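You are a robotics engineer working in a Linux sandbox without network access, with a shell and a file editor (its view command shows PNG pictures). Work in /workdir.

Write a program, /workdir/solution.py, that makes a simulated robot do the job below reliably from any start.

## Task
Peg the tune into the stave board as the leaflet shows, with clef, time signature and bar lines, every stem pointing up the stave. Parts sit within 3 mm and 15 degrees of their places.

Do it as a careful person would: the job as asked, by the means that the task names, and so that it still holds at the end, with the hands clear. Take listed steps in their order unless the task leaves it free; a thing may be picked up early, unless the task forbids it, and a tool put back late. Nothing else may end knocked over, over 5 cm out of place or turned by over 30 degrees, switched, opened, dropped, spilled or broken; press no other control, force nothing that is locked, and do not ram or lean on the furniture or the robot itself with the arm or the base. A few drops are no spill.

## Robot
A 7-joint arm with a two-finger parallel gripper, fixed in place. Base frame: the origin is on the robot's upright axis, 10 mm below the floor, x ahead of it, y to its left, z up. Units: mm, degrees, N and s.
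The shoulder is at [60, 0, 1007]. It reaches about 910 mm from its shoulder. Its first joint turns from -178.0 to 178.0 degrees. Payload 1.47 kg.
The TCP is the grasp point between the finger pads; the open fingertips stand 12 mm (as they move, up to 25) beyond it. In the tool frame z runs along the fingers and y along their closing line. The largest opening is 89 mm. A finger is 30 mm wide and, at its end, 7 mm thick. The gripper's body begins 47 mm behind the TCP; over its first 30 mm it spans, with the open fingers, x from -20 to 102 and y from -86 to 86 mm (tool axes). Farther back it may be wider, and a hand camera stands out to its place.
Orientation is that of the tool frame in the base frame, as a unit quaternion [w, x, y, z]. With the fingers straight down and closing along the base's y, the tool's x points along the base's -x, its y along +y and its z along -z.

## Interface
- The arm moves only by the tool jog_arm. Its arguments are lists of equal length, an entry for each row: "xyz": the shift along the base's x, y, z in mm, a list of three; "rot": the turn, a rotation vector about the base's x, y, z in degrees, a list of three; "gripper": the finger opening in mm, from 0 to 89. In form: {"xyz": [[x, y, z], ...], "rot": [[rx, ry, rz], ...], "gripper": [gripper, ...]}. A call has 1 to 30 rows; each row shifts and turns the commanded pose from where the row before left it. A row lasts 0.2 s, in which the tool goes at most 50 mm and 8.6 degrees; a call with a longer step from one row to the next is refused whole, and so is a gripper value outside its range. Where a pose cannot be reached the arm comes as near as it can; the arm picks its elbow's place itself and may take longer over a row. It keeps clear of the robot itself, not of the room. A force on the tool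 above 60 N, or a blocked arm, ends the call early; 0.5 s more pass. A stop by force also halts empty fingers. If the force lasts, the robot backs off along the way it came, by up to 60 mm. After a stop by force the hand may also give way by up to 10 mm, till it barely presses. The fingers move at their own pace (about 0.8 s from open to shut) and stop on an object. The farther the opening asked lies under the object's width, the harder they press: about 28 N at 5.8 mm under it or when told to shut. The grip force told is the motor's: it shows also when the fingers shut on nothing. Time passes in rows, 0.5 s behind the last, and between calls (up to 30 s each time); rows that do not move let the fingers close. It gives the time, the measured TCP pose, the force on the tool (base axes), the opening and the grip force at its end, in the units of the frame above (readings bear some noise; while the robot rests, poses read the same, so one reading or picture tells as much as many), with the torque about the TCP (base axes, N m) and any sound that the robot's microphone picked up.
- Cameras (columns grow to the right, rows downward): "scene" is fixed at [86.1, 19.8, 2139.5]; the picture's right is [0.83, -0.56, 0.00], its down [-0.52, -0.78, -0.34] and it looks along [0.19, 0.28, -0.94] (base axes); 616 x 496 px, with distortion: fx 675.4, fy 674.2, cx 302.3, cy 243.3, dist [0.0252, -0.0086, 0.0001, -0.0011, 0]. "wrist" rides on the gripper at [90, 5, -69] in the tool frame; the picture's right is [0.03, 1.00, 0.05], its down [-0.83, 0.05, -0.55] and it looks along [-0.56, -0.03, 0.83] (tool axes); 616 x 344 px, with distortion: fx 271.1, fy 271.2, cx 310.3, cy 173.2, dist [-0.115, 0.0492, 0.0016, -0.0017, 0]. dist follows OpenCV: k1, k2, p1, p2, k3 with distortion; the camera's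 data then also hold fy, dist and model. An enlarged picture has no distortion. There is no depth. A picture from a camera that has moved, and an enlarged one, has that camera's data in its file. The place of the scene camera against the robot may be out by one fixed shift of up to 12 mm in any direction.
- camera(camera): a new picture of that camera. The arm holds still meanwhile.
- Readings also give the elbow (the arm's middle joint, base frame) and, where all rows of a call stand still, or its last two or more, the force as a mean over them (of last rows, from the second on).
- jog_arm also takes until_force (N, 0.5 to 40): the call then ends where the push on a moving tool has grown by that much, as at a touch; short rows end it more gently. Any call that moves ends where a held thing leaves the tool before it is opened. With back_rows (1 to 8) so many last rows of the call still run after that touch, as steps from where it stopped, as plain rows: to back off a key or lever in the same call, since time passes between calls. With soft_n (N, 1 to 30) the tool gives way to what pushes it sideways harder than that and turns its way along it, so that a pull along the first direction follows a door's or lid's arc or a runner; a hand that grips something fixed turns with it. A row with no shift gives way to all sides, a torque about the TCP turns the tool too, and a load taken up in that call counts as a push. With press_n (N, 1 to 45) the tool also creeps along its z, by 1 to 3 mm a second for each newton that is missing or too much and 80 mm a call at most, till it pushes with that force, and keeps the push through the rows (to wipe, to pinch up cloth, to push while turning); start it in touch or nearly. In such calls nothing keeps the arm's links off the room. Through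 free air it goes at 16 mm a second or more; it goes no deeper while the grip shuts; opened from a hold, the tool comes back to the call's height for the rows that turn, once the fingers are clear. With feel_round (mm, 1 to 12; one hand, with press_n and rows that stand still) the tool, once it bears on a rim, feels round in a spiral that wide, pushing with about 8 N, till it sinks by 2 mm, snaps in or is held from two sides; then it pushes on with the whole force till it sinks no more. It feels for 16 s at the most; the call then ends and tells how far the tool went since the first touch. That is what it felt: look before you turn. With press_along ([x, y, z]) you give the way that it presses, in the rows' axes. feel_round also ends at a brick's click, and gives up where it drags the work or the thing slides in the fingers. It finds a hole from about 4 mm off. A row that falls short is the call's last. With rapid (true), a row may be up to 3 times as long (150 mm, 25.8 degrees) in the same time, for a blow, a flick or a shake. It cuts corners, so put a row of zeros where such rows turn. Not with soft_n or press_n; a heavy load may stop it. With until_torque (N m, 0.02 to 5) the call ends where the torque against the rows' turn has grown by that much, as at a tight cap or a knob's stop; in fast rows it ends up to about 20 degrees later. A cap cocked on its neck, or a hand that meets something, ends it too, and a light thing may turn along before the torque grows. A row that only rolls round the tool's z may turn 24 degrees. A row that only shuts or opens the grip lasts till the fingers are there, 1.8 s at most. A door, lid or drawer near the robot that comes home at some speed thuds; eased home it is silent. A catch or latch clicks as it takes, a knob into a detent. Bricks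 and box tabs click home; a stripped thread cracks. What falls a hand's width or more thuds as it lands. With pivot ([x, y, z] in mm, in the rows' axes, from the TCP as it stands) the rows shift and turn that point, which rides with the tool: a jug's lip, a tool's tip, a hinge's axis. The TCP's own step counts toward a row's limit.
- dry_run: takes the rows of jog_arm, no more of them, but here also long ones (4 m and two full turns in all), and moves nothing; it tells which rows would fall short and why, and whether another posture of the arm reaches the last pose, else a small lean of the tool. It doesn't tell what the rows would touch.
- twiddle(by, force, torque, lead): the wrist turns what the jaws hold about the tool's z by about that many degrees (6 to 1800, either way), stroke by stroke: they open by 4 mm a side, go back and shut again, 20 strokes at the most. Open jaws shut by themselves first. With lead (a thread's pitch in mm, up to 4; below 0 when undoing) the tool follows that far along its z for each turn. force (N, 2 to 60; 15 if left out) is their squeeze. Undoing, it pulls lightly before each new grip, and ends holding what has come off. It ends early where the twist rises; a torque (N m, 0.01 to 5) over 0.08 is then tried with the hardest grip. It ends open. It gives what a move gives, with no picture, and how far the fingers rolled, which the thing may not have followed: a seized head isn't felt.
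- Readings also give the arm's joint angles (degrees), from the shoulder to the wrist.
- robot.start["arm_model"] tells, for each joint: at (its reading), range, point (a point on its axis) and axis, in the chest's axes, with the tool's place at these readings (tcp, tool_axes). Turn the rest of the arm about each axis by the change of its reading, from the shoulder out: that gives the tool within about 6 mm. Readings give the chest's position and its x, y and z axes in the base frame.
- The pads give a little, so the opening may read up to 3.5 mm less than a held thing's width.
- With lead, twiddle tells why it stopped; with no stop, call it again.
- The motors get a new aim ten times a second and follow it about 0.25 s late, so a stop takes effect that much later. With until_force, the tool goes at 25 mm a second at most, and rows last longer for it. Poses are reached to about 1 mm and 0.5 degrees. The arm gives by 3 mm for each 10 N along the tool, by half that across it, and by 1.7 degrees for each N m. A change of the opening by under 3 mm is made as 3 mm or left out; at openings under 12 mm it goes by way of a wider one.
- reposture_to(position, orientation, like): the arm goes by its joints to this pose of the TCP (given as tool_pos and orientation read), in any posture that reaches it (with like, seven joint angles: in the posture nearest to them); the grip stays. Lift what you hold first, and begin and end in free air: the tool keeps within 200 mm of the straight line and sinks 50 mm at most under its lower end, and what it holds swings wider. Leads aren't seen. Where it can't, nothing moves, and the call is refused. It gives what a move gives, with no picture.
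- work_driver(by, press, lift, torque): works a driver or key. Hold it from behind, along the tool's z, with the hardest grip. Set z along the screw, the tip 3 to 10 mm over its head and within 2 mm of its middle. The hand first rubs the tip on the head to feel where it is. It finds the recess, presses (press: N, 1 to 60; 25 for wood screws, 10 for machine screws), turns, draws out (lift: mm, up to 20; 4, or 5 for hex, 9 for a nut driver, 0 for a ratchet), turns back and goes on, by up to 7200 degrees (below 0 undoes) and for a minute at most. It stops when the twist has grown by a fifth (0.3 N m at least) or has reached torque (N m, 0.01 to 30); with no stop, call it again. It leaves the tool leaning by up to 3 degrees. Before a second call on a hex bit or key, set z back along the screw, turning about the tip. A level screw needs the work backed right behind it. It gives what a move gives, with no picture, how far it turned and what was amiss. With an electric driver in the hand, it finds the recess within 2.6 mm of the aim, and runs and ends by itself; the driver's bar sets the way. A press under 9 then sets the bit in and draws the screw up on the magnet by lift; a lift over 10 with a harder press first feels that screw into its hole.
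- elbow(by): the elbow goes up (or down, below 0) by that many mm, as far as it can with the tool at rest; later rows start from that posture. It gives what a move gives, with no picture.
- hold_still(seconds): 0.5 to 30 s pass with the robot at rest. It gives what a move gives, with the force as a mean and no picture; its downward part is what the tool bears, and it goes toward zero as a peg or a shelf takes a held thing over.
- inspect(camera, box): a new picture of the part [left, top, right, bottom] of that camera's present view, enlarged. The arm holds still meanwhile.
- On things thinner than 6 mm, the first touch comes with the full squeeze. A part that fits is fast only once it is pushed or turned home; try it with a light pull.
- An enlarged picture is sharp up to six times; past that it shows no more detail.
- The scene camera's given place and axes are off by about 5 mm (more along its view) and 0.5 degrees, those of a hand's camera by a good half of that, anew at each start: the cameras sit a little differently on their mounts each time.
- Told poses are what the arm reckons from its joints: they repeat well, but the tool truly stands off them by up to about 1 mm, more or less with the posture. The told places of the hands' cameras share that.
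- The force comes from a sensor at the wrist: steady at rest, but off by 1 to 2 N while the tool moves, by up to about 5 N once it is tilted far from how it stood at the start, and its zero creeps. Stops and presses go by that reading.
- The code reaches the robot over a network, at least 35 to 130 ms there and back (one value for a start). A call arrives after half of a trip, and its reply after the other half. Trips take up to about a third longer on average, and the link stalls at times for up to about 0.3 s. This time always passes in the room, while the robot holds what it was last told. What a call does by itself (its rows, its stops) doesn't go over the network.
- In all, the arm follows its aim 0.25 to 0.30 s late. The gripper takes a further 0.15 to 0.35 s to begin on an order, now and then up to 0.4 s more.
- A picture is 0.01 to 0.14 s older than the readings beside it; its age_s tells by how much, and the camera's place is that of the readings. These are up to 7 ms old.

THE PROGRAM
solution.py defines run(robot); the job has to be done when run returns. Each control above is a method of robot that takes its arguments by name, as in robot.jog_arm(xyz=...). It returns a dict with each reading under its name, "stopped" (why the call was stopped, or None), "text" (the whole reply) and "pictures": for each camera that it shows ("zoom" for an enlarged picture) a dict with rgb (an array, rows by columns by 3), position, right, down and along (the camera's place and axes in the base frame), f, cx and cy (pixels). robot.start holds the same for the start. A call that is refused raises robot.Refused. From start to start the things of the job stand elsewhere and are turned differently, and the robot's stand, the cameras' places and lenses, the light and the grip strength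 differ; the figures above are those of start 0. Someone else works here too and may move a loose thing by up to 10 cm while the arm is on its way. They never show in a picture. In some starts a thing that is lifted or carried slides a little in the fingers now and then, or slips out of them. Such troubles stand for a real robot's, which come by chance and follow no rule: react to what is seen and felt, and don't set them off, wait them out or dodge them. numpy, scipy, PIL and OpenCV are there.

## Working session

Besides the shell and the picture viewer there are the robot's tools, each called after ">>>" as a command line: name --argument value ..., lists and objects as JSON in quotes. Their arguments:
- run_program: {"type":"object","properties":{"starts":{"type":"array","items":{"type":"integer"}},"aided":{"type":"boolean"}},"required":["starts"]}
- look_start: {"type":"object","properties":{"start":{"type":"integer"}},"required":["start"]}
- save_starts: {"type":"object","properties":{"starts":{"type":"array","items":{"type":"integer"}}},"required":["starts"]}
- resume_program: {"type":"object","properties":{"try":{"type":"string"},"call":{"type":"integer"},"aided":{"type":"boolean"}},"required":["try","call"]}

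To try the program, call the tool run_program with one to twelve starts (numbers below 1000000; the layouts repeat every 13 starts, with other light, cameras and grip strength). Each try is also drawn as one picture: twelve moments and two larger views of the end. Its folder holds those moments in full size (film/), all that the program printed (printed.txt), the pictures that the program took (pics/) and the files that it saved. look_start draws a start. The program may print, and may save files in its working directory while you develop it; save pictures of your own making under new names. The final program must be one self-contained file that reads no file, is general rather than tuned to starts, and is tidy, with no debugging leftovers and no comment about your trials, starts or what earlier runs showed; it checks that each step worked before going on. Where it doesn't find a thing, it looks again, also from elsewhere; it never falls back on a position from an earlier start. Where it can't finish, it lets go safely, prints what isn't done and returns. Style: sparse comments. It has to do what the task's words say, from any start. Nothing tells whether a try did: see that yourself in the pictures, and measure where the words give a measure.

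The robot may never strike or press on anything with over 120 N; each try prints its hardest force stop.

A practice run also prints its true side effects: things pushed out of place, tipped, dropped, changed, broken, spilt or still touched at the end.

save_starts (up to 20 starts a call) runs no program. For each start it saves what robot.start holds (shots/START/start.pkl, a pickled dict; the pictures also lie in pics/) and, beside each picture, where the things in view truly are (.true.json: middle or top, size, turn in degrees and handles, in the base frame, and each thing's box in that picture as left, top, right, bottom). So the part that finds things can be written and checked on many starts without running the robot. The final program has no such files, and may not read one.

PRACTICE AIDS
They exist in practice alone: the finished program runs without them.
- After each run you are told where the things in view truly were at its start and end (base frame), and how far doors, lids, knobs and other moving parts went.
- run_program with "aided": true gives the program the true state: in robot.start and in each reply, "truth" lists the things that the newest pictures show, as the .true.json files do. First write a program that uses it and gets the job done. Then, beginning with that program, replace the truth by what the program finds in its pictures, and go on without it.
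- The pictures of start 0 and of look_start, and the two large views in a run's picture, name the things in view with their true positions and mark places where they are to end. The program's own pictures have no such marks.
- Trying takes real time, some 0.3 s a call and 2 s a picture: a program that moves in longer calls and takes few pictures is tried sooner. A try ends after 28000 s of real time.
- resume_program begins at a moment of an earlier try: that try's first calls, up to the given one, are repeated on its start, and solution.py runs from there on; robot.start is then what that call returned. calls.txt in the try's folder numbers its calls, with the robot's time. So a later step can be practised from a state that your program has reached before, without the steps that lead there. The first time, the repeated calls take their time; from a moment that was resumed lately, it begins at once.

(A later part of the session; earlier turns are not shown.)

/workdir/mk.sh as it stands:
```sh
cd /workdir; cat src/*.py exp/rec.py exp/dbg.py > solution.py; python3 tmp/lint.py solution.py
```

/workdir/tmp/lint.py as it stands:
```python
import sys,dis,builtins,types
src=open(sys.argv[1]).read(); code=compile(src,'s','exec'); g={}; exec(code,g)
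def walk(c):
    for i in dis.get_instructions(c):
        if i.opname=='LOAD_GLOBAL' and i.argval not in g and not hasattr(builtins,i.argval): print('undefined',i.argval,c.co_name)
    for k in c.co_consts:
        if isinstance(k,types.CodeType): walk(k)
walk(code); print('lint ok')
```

```bash
cd /workdir && cat src/g_plan.py src/h_hand.py
```

```text
# ---------------------------------------------------------------- choosing grasps

BACK = 30.


def opening_for(width):
    return np.clip(width + 7, 12.5, WIDE)


def slant_cost(tilt):
    return 0.015 * tilt + np.maximum(tilt - 52, 0) ** 2 / 120


class Grips:
    """All ways to hold a shape: turns of the tool, each with many places of the TCP and their merits."""

    def __init__(self, shape):
        body = frame(at=shape.middle)
        if shape.kind in NOTES:
            peg, length = shape.limbs[-1], shape.size[2] + shape.peg_length
            axis = frame(rot(90 * Y), (shape.size[2] - length / 2) * Z)
            families = [self.family(body, shape.size, 10, shape.limbs, 0),
                        self.family(frame(at=peg[0]), 2 * peg[1:].sum(0), 30, shape.boxes[:-1], 3),
                        self.family(axis, np.array([length, 8, 8]), 180, shape.limbs[:-1], 1.5)]
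        else:
            families = [self.family(body, shape.size, 90 if shape.size[1] < WIDE - 4 else 180, shape.limbs, 0)]
        if shape.kind in STEMMED:
            stem = shape.limbs[0]
            families += [self.family(frame(rot(roll * Y), stem[0] + 5 * Y), 2 * stem[1:].sum(0) - 10 * Y, 180,
                                     shape.body, 2) for roll in (0, 90)]
        self.turns, self.places, self.widths, self.hands, self.merits = map(np.concatenate, zip(*families))

    @staticmethod
    def family(handle, size, step, obstacles, handicap):
        """Grasps that close across a handle's z, every `step` degrees round it; with small steps it is round."""
        rounded = step < 90
        angles = list(itertools.product(range(90, 450, step), range(0, 360, 5)))
        turns = Rotation.from_euler('ZY', angles, degrees=True).as_matrix() @ DOWN
        closing = turns[:, :, 1]
        sideways = np.cross(Z, closing)
        if rounded:
            stretch = rot(HEAD_SLANT * Z) * size / 2
            contact = unit(closing @ stretch) @ stretch.T
            widths, skew = 2 * (contact * closing).sum(1), angle_between(contact, closing)
            across = np.outer((contact * sideways).sum(1), (-1, 1))
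        else:
            widths, skew = np.abs(closing) @ size, np.zeros(len(turns))
            across = np.outer(np.abs(sideways) @ size, np.linspace(-0.48, 0.48, 25))
        lateral, depth, _ = grid(np.arange(-15, 15.1, 1.5), np.arange(-3.75, 8.3, 0.75), 0).reshape(-1, 3).T
        places = (lateral[:, None] * turns[:, None, :, 0]
                  + (depth - fingertip(widths)[:, None])[..., None] * turns[:, None, :, 2])
        heights = np.outer(np.linspace(-0.46, 0.46, 12) * size[2], Z)
        holds = np.zeros(places.shape[:2])
        for index, turn in enumerate(turns):
            spots = (np.outer(across[index], sideways[index])[:, None] + heights) @ turn
            inside = np.minimum(depth - spots[..., 2:], FINGER_HALF - np.abs(spots[..., :1] - lateral))
            covered = np.clip(inside / 1.2, 0, 1)
            holds[index] = (covered.min(0).mean(0) * size[2] if rounded else
                            0.7 * np.sqrt(covered.mean((0, 1)) * np.ptp(across[index]) * size[2]))
        turns, places = handle[:3, :3] @ turns, apply(handle, places)
        hands = np.array([hand_body(opening_for(width), width) for width in widths])
        # The pads may lie along the stem, so the part itself is tested against fingers that stand a little off.
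        slack = placed(frame(turns), np.array([hand_body(opening_for(width), width + 4) for width in widths]))
        gaps = clearance(slack, places, obstacles, 2)
        merits = (np.minimum(holds, 8.5) + 0.15 * holds - 0.1 * skew[:, None] - 0.04 * np.abs(lateral)
                  - 1.5 * (2 - gaps) - handicap)
        return turns, places, widths, hands, np.where((holds > 3.5) & (gaps > 0.8), merits, -np.inf)


class Transfer:
    """A part's way to a target pose: the tool's pose on the part, and how far above the target it is let go."""

    def __init__(self, merit=-np.inf, grip=None, width=0., target=None, short=0., seated=False):
        self.merit, self.grip, self.width = merit, grip, width
        self.target, self.short, self.seated = target, short, seated

    @property
    def into_board(self):
        return self.seated and self.target[2, 3] == 0


class Planner:
    """Rates the grasps of one part where it lies, and finds the best of them for given targets."""

    def __init__(self, bench, part, grips, others, daring=0.):
        self.bench, self.part, self.grips, self.daring = bench, part, grips, daring
        self.loose = all_boxes(others)
        turns = part.pose[:3, :3] @ grips.turns
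        index = np.flatnonzero((angle_between(turns[..., 2], -Z) < 67) & (np.abs(turns[:, 2, 1]) < 0.5))
        merits = grips.merits[index] - self.crowding(part.pose, index, grips.places[index], True)
        merits -= 3 * (clearance(part.boxes[None], np.outer(range(6, 50, 4), Z)[None], self.loose, 0).min() < -1)
        keep = np.isfinite(merits.max(1))
        self.index, self.merits = index[keep], merits[keep]
        if keep.any():
            tools = part.pose @ frame(grips.turns[self.index], grips.places[self.index, self.merits.argmax(1)])
            self.merits -= self.effort(tools)[:, None]

    def crowding(self, poses, index, places, picking):
        """The cost of how near the hand comes to the furniture and the other parts."""
        hands = placed(poses @ frame(self.grips.turns[index]), self.grips.hands[index])
        shifts = places @ np.swapaxes(poses[..., :3, :3], -1, -2)
        fixed = self.bench.furniture.boxes
        hard = clearance(hands[:, :-2], shifts, fixed, 2)
        soft = np.minimum(clearance(hands, shifts, self.loose, 4), 2 * clearance(hands[:, -2:], shifts, fixed, 2))
        cost = 1.5 * (2 - hard) + 0.6 * (4 - soft)
        return np.where((hard > 0.8) & (soft > 1 - self.daring * picking), cost, np.inf)

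    def effort(self, tools):
        both = np.concatenate([tools, self.bench.raised(tools @ frame(at=-BACK * Z))])
        cost = self.bench.strain(both).reshape(2, -1).max(0) + slant_cost(angle_between(tools[:, :3, 2], -Z))
        return cost + 1.5 * sum(hand_distance(tools, snag) < 18 for snag in self.part.snags)

    def best(self, targets, costs, seated):
        """The best transfer to one of these poses, which differ only in place and heading."""
        grips, shape = self.grips, self.part.shape
        if not len(targets) or not len(self.index):
            return Transfer()
        up = targets[0, 2, :3]
        boxes = placed(frame(grips.turns[self.index]), grips.hands[self.index][:, :8]) @ up
        lowest = (boxes[..., 0] - np.abs(boxes[..., 1:]).sum(2)).min(1)[:, None] + grips.places[self.index] @ up
        shorts = np.maximum(1.2 + (0 if seated else (shape.vertices @ up).min()) - lowest, 0)
        merits = self.merits - 0.06 * shorts ** 2 - 0.1 * shorts
        merits[shorts > (shape.peg_length - 2 if seated else 5)] = -np.inf
        tilts = angle_between(grips.turns[self.index, :, 2], -up)
        ranks = np.where(tilts < 67, merits.max(1) - slant_cost(tilts), -np.inf)
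        rows = np.argsort(-ranks)[:min(np.isfinite(ranks).sum(), 6000 // len(targets), 400)]
        if not len(rows):
            return Transfer()
        columns = np.argsort(-merits[rows], 1)[:, :max(200 // len(targets), 3)]
        which = np.repeat(np.arange(len(targets)), len(rows))
        rows, columns = np.tile(rows, len(targets))[:, None], np.tile(columns, (len(targets), 1))
        index, shorts = self.index[rows[:, 0]], shorts[rows, columns]
        places = grips.places[index[:, None], columns]
        merits = merits[rows, columns] - np.reshape(costs, (-1, 1))[which]
        merits -= self.crowding(targets[which], index, places + shorts[..., None] * up, False)
        each, column = np.arange(len(merits)), merits.argmax(1)
        merits, shorts, holds = merits[each, column], shorts[each, column], frame(grips.turns[index],
                                                                                  places[each, column])
        hopes = merits - slant_cost(tilts[rows[:, 0]])
        result = Transfer()
        for batch in np.array_split(np.argsort(-hopes), len(hopes) // 200 + 1):
            if not hopes[batch[0]] > result.merit + 0.2:
                break
            tools = shifted(targets[which[batch]] @ holds[batch], np.outer(shorts[batch], Z))
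            totals = merits[batch] - self.effort(tools)
            if totals.max() > result.merit:
                k = batch[totals.argmax()]
                result = Transfer(totals.max(), holds[k], grips.widths[index[k]], targets[which[k]], shorts[k], seated)
        return result

    def roomy(self, targets, next_turns, opening, count):
        """The targets that leave most room round the part and for the hand that is to take it next, with costs."""
        shape, still = self.part.shape, np.zeros((len(targets), 1, 3))
        middles = apply(targets, shape.middle[None])[:, 0]
        tools = frame(next_turns, middles - fingertip(opening) * next_turns[:, :, 2])
        room = clearance(placed(targets, shape.boxes), still, self.loose, 25)[:, 0]
        reach = clearance(placed(tools, hand_body(opening)), still, self.loose, 12)[:, 0]
        costs = (25 - room) / 15 + (12 - reach) / 4 + norm(middles - self.part.middle) / 500
        costs += np.minimum(self.bench.strain(tools), 5)
        order = np.argsort(costs)
        order = order[room[order] > 5][:count]
        return targets[order], costs[order] - costs[order].min(initial=5)

    def to_spare_seat(self):
        """Stands the part up in the rack or in a holder."""
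        shape, scale = self.part.shape, self.bench.scale
        if shape.kind in NOTES:
            seats, yaws = RACK_HOLES, range(0, 360, 20)
        else:
            seats, yaws = HOLDERS, (0, 180)
        targets = np.array([frame(rot(yaw * Z), seat * scale) for seat in seats for yaw in yaws])
        next_turns = np.tile(tool_turn(90, 10 * X), (len(targets), 1, 1))
        return self.best(*self.roomy(targets, next_turns, shape.size[0] + 12, 108), True)

    def lying(self, ups, spots):
        """The best way to lay the part down with one of these sides up and its top face at one of these spots."""
        shape, results = self.part.shape, []
        for up in ups:
            side = unit(np.cross(up, Z))
            turn = np.array([np.cross(side, up), side, up])
            vertices = shape.vertices @ turn.T
            foot = (vertices[:, 0].max(), (vertices[:, 1].min() + vertices[:, 1].max()) / 2, vertices[:, 2].min())
            places = np.array([frame(rot(yaw * Z), np.array([x, y, RACK_TOP]) * shape.scale) for x, y, yaw in spots])
            facing = places[:, :3, 0]
            next_turns = tool_turn(heading(-facing), 55 * np.cross(Z, facing))
            opening = 34 if shape.kind in NOTES else WIDE
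            result = self.best(*self.roomy(places @ frame(turn, -np.array(foot)), next_turns, opening, 20), False)
            result.merit -= 0.04 * angle_between(up, -X) * (shape.kind in NOTES)
            results.append(result)
        return max(results, key=lambda transfer: transfer.merit)

    def to_rack_top(self):
        """Ways to lay the part on its side on the rack. At the rack's edge a slanting hand can reach well round it."""
        kind = self.part.shape.kind
        if kind in NOTES and self.part.pose[2, 2] < -0.7:
            yield self.lying([direction(azimuth, zenith) for azimuth in (90, 135, 180) for zenith in (95, 112)],
                             [(x, -165, yaw) for x in range(-279, 280, 62) for yaw in (0, 180)])
            return
        if kind in NOTES:
            overhang, ups = 5, [direction(azimuth) for azimuth in (-17, 110, 145, 180, 290)[:4 + (kind == 'whole')]]
        else:
            overhang, ups = 2, [Y, -Y] if kind == 'clef' else [X, -X]
        side = 1 if self.part.middle[0] > 0 else -1
        for sign in (side, -side):
            yield self.lying(ups, [(sign * (350 + overhang), -170, 90 - 90 * sign)])
        yield self.lying(ups, [(x, -205 - overhang, -90) for x in range(-295, 296, 59)])


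# ---------------------------------------------------------------- moving one part

HOVER = 24.


class Errand:
    """Takes a part to its target, checking each step. Keeps the part's pose up to date."""

    def __init__(self, bench, part, transfer):
        self.bench, self.arm, self.part, self.transfer = bench, bench.arm, part, transfer
        self.opening = opening_for(transfer.width)
        self.origin, self.held = part.pose, None

    def run(self):
        try:
            self.take()
            self.bench.travel(shifted(self.aim(self.transfer.target), HOVER * Z))
            self.lower()
        except Trouble:
            self.put_back()
            raise
        finally:
            self.let_go()
        if not self.see([self.transfer.target]):
            raise Trouble('the part is not where it was put')

    def see(self, guesses, view=None):
        """Updates the part's pose from one picture; tells whether it was seen."""
        shape = self.part.shape
        view = view or self.arm.picture(around=self.surroundings(guesses[0]))
        share, pose = track_part(shape, guesses, view, self.bench.furniture)
        self.part.pose = pose if share > 0.66 else guesses[0]
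        return share > 0.66

    def surroundings(self, pose):
        corners = self.part.shape.vertices
        return apply(pose, corners + 9 * unit(corners - corners.mean(0)))

    def take_aim(self):
        """The tool's goal, from a picture that shows whether the part has slid in the fingers or the tray has."""
        arm, target, scale = self.arm, self.transfer.target, self.bench.scale
        self.bench.check_hold()
        holes = patch(target[:3, 3], 42 * self.transfer.into_board)
        view = arm.picture(around=np.concatenate([self.surroundings(arm.pose @ self.held), holes]))
        pads = arm.pose @ frame(at=apply(self.held, self.part.shape.middle).clip(-20, 20))
        slides = np.array([frame(rot(turn * Y), (x, 0, z)) for turn in (0, -15, 15, -35, 35)
                           for x in (0, -5, 5) for z in (0, -5, 5)])
        self.see(pads @ slides @ inverse(pads) @ arm.pose @ self.held, view)
        self.hold(inverse(arm.pose) @ self.part.pose)
        dots, pixels = find_dots(view, scale, 5)
        if len(dots) >= 7 and self.transfer.into_board:
            drift = np.median(view.on_level(pixels, 0) - DOTS[dots] * scale, 0)
            target = shifted(target, drift * min(norm(drift), 1))
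        goal = self.aim(target)
        if hand_distance(goal, target @ self.transfer.grip) > 40 or np.isinf(self.bench.strain(goal[None])[0]):
            raise Trouble('the part has turned in the fingers')
        return goal

    def hold(self, held):
        self.held, self.bench.cargo = held, apply(held, self.part.shape.vertices)

    def take(self):
        arm, part, transfer = self.arm, self.part, self.transfer
        tool, corners = part.pose @ transfer.grip, part.shape.vertices
        contact = apply(transfer.grip, 20 * Z)
        arm.opening = self.opening
        self.bench.travel(tool @ frame(at=-BACK * Z))
        if not self.see([part.pose]) or norm(apply(part.pose, corners) - apply(self.origin, corners)).max() > 4:
            raise Trouble('the part has moved')
        tool = shifted(tool, 0.7 * (apply(part.pose, contact) - apply(self.origin, contact)))
        if arm.move(tool @ frame(at=-3 * Z), 5, until_force=4):
            arm.settle(tool)
        if arm.miss(tool) > 3:
            raise Trouble('the fingers met something')
        arm.grip(transfer.width - 6)
        if not max(transfer.width - 3.5, 1.2) < arm.gap < transfer.width + 3:
            raise Trouble('the fingers did not shut on the part')
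        held = inverse(arm.pose) @ part.pose
        self.hold(shifted(held, -apply(held, contact) * Y))
        arm.move(shifted(arm.pose, 16 * Z), 4, until_force=25)
        self.bench.check_hold()

    def aim(self, target):
        """The tool's pose that puts the held part on a target. Slight turns in the fingers are left as they are."""
        shape = self.part.shape
        goal = target @ inverse(self.held)
        if norm(rotvec(self.held[:3, :3] @ self.transfer.grip[:3, :3])) < (5 if shape.kind in NOTES else 0):
            goal = target @ self.transfer.grip
        key = -shape.peg_length * Z if self.transfer.seated else shape.middle
        return shifted(goal, apply(target, key) - apply(goal @ self.held, key))

    def lower(self):
        """Sets the part down, or leads its pegs into their holes."""
        arm, transfer = self.arm, self.transfer
        for _ in range(2):
            goal = self.take_aim()
            above = shifted(goal, (self.part.shape.peg_length + 3) * Z)
            arm.settle(above, 0.7 if transfer.seated else 2)
            idle = arm.force[2]
            arm.move(shifted(goal, transfer.short * Z), 1.5, until_force=5 if transfer.seated else 3)
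            entered = not transfer.seated or self.insert(goal)
            self.bench.check_hold()
            if entered:
                if arm.force[2] - idle > 1.5:
                    arm.move(shifted(arm.pose, 0.3 * (arm.force[2] - idle) * Z))
                return
            arm.move(shifted(goal, HOVER * Z), 5)
        raise Trouble('the peg did not find its hole')

    def insert(self, goal):
        """Helps a peg that has stopped on its hole's rim. Feeling round comes last, as it can drag the tray along."""
        arm, rim = self.arm, goal[2, 3] + self.part.shape.peg_length
        touch = arm.pose[2, 3]
        deep = max(touch - 3.5, rim - 3.5, goal[2, 3] + self.transfer.short + 0.8)
        for force, options in ((4, {}), (9, {}), (8, {'feel_round': 2.5})):
            while arm.pose[2, 3] > deep and (force == 4 or touch < rim + 2.5):
                self.bench.check_hold()
                if arm.press(force, **options) < 0.7 or options:
                    break
        return arm.pose[2, 3] <= deep

    def put_back(self):
        if self.held is not None:
            with contextlib.suppress(Trouble):
                self.bench.check_hold()
                self.bench.travel(shifted(self.origin @ self.transfer.grip, HOVER * Z))
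                self.arm.move(self.origin @ self.transfer.grip, 2, until_force=3)

    def let_go(self):
        arm = self.arm
        if self.held is not None:
            self.part.pose = arm.pose @ self.held
        self.held, self.bench.cargo = None, np.zeros((0, 3))
        arm.grip(self.opening)
        arm.move(arm.pose @ frame(at=-BACK * Z), 10, rest=1)
```

```bash
cd /workdir && cat src/i_job.py exp/rec.py exp/dbg.py
```

```text
# ---------------------------------------------------------------- the job

NAMES = {'quarter': 'quarter note', 'half': 'half note', 'whole': 'whole note', 'clef': 'clef',
         'time': 'time signature', 'bar': 'bar line'}
GOOD, PASSABLE = 4.5, 1.
PATIENCE = 5000


class Slot:
    """A part's place in the board."""

    def __init__(self, number, kind, place):
        self.name, self.kind = f'the {NAMES[kind]} in column {number}', kind
        self.poses = frame(rot(np.outer((0, 180) if kind in ('whole', 'bar') else (0,), Z)), place)

    def holds(self, part):
        turns = norm(rotvec(self.poses[:, :3, :3] @ part.pose[:3, :3].T))
        pose, centre = self.poses[turns.argmin()], np.ptp(part.shape.vertices, axis=0) / 2 + part.shape.vertices.min(0)
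        off = max(norm(apply(pose, point) - apply(part.pose, point)) for point in (0 * Z, centre))
        return part.shape.kind == self.kind and turns.min() < 8 and off < 2


class Job:
    def __init__(self, robot):
        self.bench = Bench(robot)
        self.slots, self.stock, self.grips = [], None, {}

    @property
    def open_slots(self):
        return [slot for slot in self.slots if not any(slot.holds(part) for part in self.stock.parts)]

    def is_placed(self, part):
        return any(slot.holds(part) for slot in self.slots)

    def read_tune(self):
        """Reads the leaflet from several places, till two readings agree."""
        corners, readings = leaflet_points(0, (-290, 290), (0, 300)).reshape(-1, 3), []
        for offset in ((0, -290, 340), (90, -300, 290), (-90, -260, 380), (0, -350, 250), (140, -250, 350),
                       (-140, -330, 300), (0, -220, 400)):
            with contextlib.suppress(Trouble):
                tune = read_leaflet(self.bench.look(corners, np.array(offset), 90))
                if tune and tune in readings:
                    return tune
                readings.append(tune)
        raise Trouble('the leaflet could not be read')

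    def prepare(self):
        bench = self.bench
        bench.find_board()
        notes, slots = iter(self.read_tune()), []
        for number, (kind, x) in enumerate(COLUMNS, 1):
            kind, row = next(notes) if kind == 'note' else (kind, None)
            y = PAIR_ROWS.mean() if row is None else PITCH_ROWS[row]
            slots.append(Slot(number, kind, np.array([x, y, 0]) * bench.scale))
        # From the right, so that a slanting hand has room; the clef needs the room of the time signature.
        self.slots, self.stock = slots[:1:-1] + slots[:2], Stock(bench, [slot.kind for slot in slots])
        self.grips = {kind: Grips(shape) for kind, shape in self.stock.shapes.items()}
        self.stock.search()

    def route(self, part, slot, others, daring, detours=True):
        """The next transfer that takes a part towards a slot, and the merit of the worst step on that way."""
        planner = Planner(self.bench, part, self.grips[slot.kind], others, daring)
        direct = planner.best(slot.poses, np.zeros(len(slot.poses)), True)
        best = direct.merit, direct
        standing = part.pose[2, 2] > 0.97 and self.bench.furniture.pegged(part.shape, part.pose).any()
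        if best[0] < GOOD and not (standing and best[0] > PASSABLE):
            spare = planner.to_spare_seat()
            best = max(best, (spare.merit - 1.5 - 4 * standing, spare), key=lambda option: option[0])
        for detour in planner.to_rack_top() if detours and best[0] < GOOD - 1 else ():
            if np.isfinite(detour.merit):
                onward = self.route(Part(part.shape, detour.target), slot, others, 0, False)[0]
                floor = PASSABLE + 2 if part.pose[2, 2] < -0.7 else 0
                merit = min(detour.merit + 2, max(onward, floor)) - 1 - 0.3 * part.moves
                best = max(best, (merit, detour), key=lambda option: option[0])
            if best[0] > GOOD:
                break
        return best

    def choose(self):
        """The part to move next, and its transfer."""
        stock = self.stock
        free = sorted((part for part in stock.parts if not self.is_placed(part) and part.moves < 12),
                      key=lambda part: (part.moves > 4, -part.moves, -part.middle[0]))
        for daring, least in ((0, PASSABLE), (2, -3), (8, -30)):
            tried = set()
            for slot in self.open_slots:
                best = least, None, None
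                for part in free:
                    others = stock.others(part)
                    if part.shape.kind == slot.kind and part not in tried and best[0] < GOOD - 1.5 * (part.moves == 0):
                        if Part(part.shape, slot.poses[0]).gap_to(others) > 0.5:
                            tried.add(part)
                            best = max(best, (*self.route(part, slot, others, daring), part), key=lambda o: o[0])
                if best[1]:
                    return best[2], best[1]
        return None, None

    def move(self, part, transfer):
        stock, start = self.stock, part.pose
        part.moves += 1
        try:
            Errand(self.bench, part, transfer).run()
            doubt = transfer.seated and norm((part.pose - transfer.target)[:2, 3]) > 1.2
        except Trouble as trouble:
            print(f'Another go at a {NAMES[part.shape.kind]}: {trouble}.')
            part.snags += [start @ transfer.grip, transfer.target @ transfer.grip]
            doubt = True
        if doubt:
            stock.follow_board()
        if doubt or part.shape.kind in GLYPHS or transfer.into_board and not self.is_placed(part):
            lacking = stock.missing
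            stock.relocate(part)
            if stock.missing - lacking:
                stock.search(part.middle)

    def review(self):
        """Measures all parts in the board once more."""
        stock, furniture = self.stock, self.bench.furniture
        stock.follow_board()
        unchecked = sorted(filter(self.is_placed, stock.parts), key=lambda part: part.middle[0])
        while unchecked:
            group = [part for part in unchecked if part.middle[0] < unchecked[0].middle[0] + 70]
            unchecked = unchecked[len(group):]
            centre = np.mean([apply(part.pose, part.shape.points).mean(0) for part in group], 0)
            pictures = [Edges(view) for view in stock.circle(centre)]
            for part in group if pictures else ():
                part.pose = refine_pose(part.shape, part.pose, pictures, furniture)
                share = agreement(part.shape, part.pose, pictures, furniture)[0]
                if part in stock.parts and (share < CONVINCING[part.shape.kind] or not self.is_placed(part)):
                    stock.relocate(part)

    def work(self):
        searches = 0
        while self.bench.arm.state['time_s'] < PATIENCE:
            part, transfer = self.choose()
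            if part:
                self.move(part, transfer)
            elif not self.open_slots:
                self.review()
                if not self.open_slots:
                    return
            elif self.stock.missing and searches < 3:
                self.stock.follow_board()
                self.stock.search(thorough=searches % 2 == 0)
                searches += bool(self.stock.missing)
            else:
                raise Trouble('a part is missing or cannot be grasped')
        raise Trouble('too many attempts have failed')

    def withdraw(self):
        arm = self.bench.arm
        arm.grip(arm.gap + 7)
        arm.move(self.bench.raised(arm.pose, 150))


def run(robot):
    job = Job(robot)
    try:
        job.prepare()
        job.work()
        print('The tune is pegged in.')
    except (Trouble, robot.Refused) as trouble:
        print(f'Stopped: {trouble}. Not pegged in:', ', '.join(slot.name for slot in job.open_slots) or 'the tune')
    job.withdraw()

import pickle, time, traceback, sys
np.set_printoptions(suppress=True, precision=2, linewidth=200)
CAP=1750; T0=time.time(); PICS=[]; CALLS=[]; LOGF=[]
def log(*a):
    if not LOGF: LOGF.append(open('log.txt','w'))
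    print(*a,file=LOGF[0],flush=True)
class Spy:
    def __init__(s,robot):
        s.r=robot; s.start=robot.start; s.Refused=robot.Refused; s.last=robot.start; s.tag=''; s.bench=None; s.verbose=False; s.n=0; s.truth=None
    def __getattr__(s,name):
        f=getattr(s.r,name)
        def call(**kw):
            s.n+=1
            if s.last['time_s']>CAP or time.time()-T0>CAP*1.3: raise RuntimeError('dev cap')
            try: r=f(**kw)
            except s.Refused as e:
                log('   #%d REFUSED'%s.n,name,e); raise
            if name in('camera','inspect'):
                p=dict(next(iter(r['pictures'].values()))); p['png']=cv2.imencode('.png',p.pop('rgb'))[1]
                a=s.bench.arm
                p.update(tag=s.tag,cam=kw['camera'],truth=r.get('truth'),tool=a.world@a.pose,gap=a.gap,world=a.world,mount=a.mount,scale=s.bench.scale,n=s.n,q=s.last['joint angles'])
                PICS.append(p); s.truth=r.get('truth')
            elif name!='dry_run':
                s.last=r; CALLS.append((s.n,name,kw,r['text']))
                extra=[l for l in r['text'].split('\n') if not l.startswith(('time_s','tool_pos','orientation','contact_force','wrist_torque','finger_','joint','elbow','chest','stopped in row','mean force','stops so far'))]
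                stop=(r['stopped'] or '').replace("the force on the tool changed by as much as was asked; the commanded pose now lies on the row's line, as far along as the tool got",'touch')
                if s.verbose or extra or stop or name=='reposture_to':
                    W=s.bench.arm.world
                    log('   #%d'%s.n,name[:4],r['time_s'],{k:(np.round(v,2).tolist()) for k,v in kw.items() if k not in('xyz','rot','gripper','like','orientation','position')} or '',apply(inverse(W),np.array(r['tool_pos'])),'F',(np.array(r['contact_force'])@W[:3,:3]).round(1),'gap',r['finger_gap'],r['finger_force'],np.round(r['joint angles']).astype(int).tolist(),extra or '',stop)
            return r
        return call
def dump(extra=None):
    pickle.dump(PICS,open('pics.pkl','wb')); pickle.dump(CALLS,open('calls.pkl','wb'))
    if extra is not None: pickle.dump(extra,open('extra.pkl','wb'))
def desc(t,part):
    if t.grip is None: return '--'
    a=part.pose@t.grip; b=t.target@t.grip
    f=lambda T:angle_between(T[:3,2],-Z)*(1 if T[2,0]>=0 else -1)
    return 'm%.1f w%.1f phi%d %d>%d sh%.1f x%d,%d'%(t.merit,t.width,heading(t.grip[:3,1]),f(a),f(b),t.short,*t.target[:2,3])

# ======== development instrumentation
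SPY=[]
KIND={'quarter note':'quarter','half note':'half','whole note':'whole','treble clef':'clef','time signature':'time','bar line':'bar'}
def pdesc(p):
    if p is None: return 'None'
    return '%s(%.0f,%.0f,%.0f) t%.0f y%.0f u%.0f'%(p.shape.kind[:2],*p.middle,angle_between(p.pose[:3,2],Z),heading(p.pose[:3,0]) if p.pose[2,2]>.5 else heading(p.pose[:3,2]),heading(p.pose[2,:3]))
def terr(p):
    spy=SPY[0]
    if p is None or not spy.truth: return ''
    W=spy.bench.arm.world; c=apply(p.pose,(p.shape.vertices.min(0)+p.shape.vertices.max(0))/2)
    ts=[(apply(inverse(W),np.array(t['centre']))-c,t) for t in spy.truth if t['name'] in KIND]
    if not ts: return ' T:none'
    d,t=min(ts,key=lambda e:norm(e[0])); dt=t['tilt']-angle_between(p.pose[:3,2],Z)
    bad=KIND[t['name']]!=p.shape.kind or norm(d)>2.2 or abs(dt)>5
    return ' !!T:%s %s dt%.0f'%(KIND[t['name']][:2],d.round(1),dt) if bad else ' ok'
def hook(cls,name,after=None,before=None):
    f=getattr(cls,name)
    def g(self,*a,**k):
        spy=SPY[0]; old=spy.tag; spy.tag=name; t0=time.process_time(); n0=spy.n
        ctx=before(self,*a,**k) if before else None
        try: r=f(self,*a,**k)
        except Trouble as e:
            if not getattr(e,'told',0): log('  TROUBLE',name,'#%d'%spy.n,e); e.told=1
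            raise
        finally: spy.tag=old
        if after: after(self,r,ctx,time.process_time()-t0,*a,**k)
        return r
    setattr(cls,name,g)
hook(Bench,'calibrate',lambda b,r,c,t:log('fine',b.arm.world[:3,3],heading(b.arm.world[:3,0]).round(1),round(b.scale,4),b.arm.mount[:3,3],b.arm.state['time_s']))
hook(Bench,'travel'); hook(Bench,'follow_board',lambda b,r,c,t:log(' board #%d'%SPY[0].n,inverse(r)[:2,3],'%.2f'%-heading(r[:3,0])))
hook(Arm,'press',lambda a,r,c,t,f,**k:log('  press',f,k or '','%.1f'%r))
hook(Job,'read_tune',lambda j,r,c,t:log('tune',' '.join(k[0]+str(x) for k,x in r)))
RECS=[]
hook(Stock,'recognise',lambda s,r,c,t,*a:RECS.append('%s%+.2f'%(r[1].shape.kind[:2] if r[1] else '-',r[0])))
def _ex(s,r,c,t,near,*a,**k):
    log(' exam #%d'%SPY[0].n,near.round().astype(int),' '.join(RECS),'->',pdesc(r)+terr(r),'%.0fs'%t); RECS.clear()
    if r is not None: PICS[-1]['fit']=(r.shape.kind,r.pose)
hook(Stock,'examine',_ex)
hook(Stock,'search',lambda s,r,c,t,*a,**k:log('searched',a,k,'missing',dict(s.missing),'t',s.bench.arm.state['time_s']))
STATES=[]
def _ch(j,r,c,t):
    STATES.append((SPY[0].n,j.bench.arm.world,j.bench.arm.mount,j.bench.scale,[(p.shape.kind,p.pose,p.moves) for p in j.stock.parts],[(s.kind,s.poses[0,:3,3]) for s in j.slots]))
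    log('CHOOSE #%d t%.0f open%d'%(SPY[0].n,j.bench.arm.state['time_s'],len(j.open_slots)),pdesc(r[0]),r[0] and 'mv%d '%r[0].moves+('SEAT ' if r[1].seated else 'LAY ')+desc(r[1],r[0]),'%.0fs'%t)
hook(Job,'choose',_ch)
_track=track_part; LAST=[0]
def track_part(shape,guesses,view,furniture):
    r=_track(shape,guesses,view,furniture); LAST[0]=r[0]; PICS[-1]['fit']=(shape.kind,r[1]); PICS[-1]['guess']=guesses[0]; return r
def _see(e,r,c,t,guesses):
    R=e.arm.pose[:3,:3] if e.held is not None else np.eye(3)
    log('  see%s #%d %.2f'%('H' if e.held is not None else ' ',SPY[0].n,LAST[0]),((e.part.middle-apply(guesses[0],e.part.shape.middle))@R).round(1),(rotvec(e.part.pose[:3,:3]@guesses[0][:3,:3].T)@R).round().astype(int),'gap',e.arm.gap,terr(e.part))
hook(Errand,'see',_see)
hook(Errand,'take'); hook(Errand,'run')
hook(Errand,'lower',lambda e,r,c,t:log('  low h%.1f'%(e.arm.pose[2,3]-e.aim(e.transfer.target)[2,3]),'F',e.arm.force.round(1)))
SH=[]; _agr=agreement
def agreement(shape,pose,*a):
    r=_agr(shape,pose,*a)
    if SPY[0].tag=='review': SH.append('%s%.2f%s'%(shape.kind[0],r[0],'' if abs(wrap(heading(pose[:3,0]),180))<3 else '/y%.0f'%wrap(heading(pose[:3,0]),180)))
    return r
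def _rev(j,r,c,t):
    log('REVIEW open',[s.name for s in j.open_slots],' '.join(SH)); SH.clear()
hook(Job,'review',_rev)
_init=Job.__init__; JOB=[]
def _jinit(self,robot):
    _init(self,robot); robot.bench=self.bench; JOB.append(self)
Job.__init__=_jinit
_print=print
def print(*a,**k):
    _print(*a,**k) if 'file' in k else log('PRINT',*a)
_run=run
def run(robot):
    spy=Spy(robot); SPY.append(spy); t0=time.time()
    try: _run(spy)
    except Exception as e: _print(repr(e)); log(traceback.format_exc())
    finally:
        j=JOB[0]; log('END calls',spy.n,'pics',len(PICS),'t',j.bench.arm.state['time_s'],'cpu %.0f real %.0f'%(time.process_time(),time.time()-t0))
        dump(dict(states=STATES,world=j.bench.arm.world,scale=j.bench.scale,slots=[(s.kind,s.poses[0,:3,3]) for s in j.slots]))
```

```bash
cd /workdir && sh mk.sh
```

```text
lint ok
```

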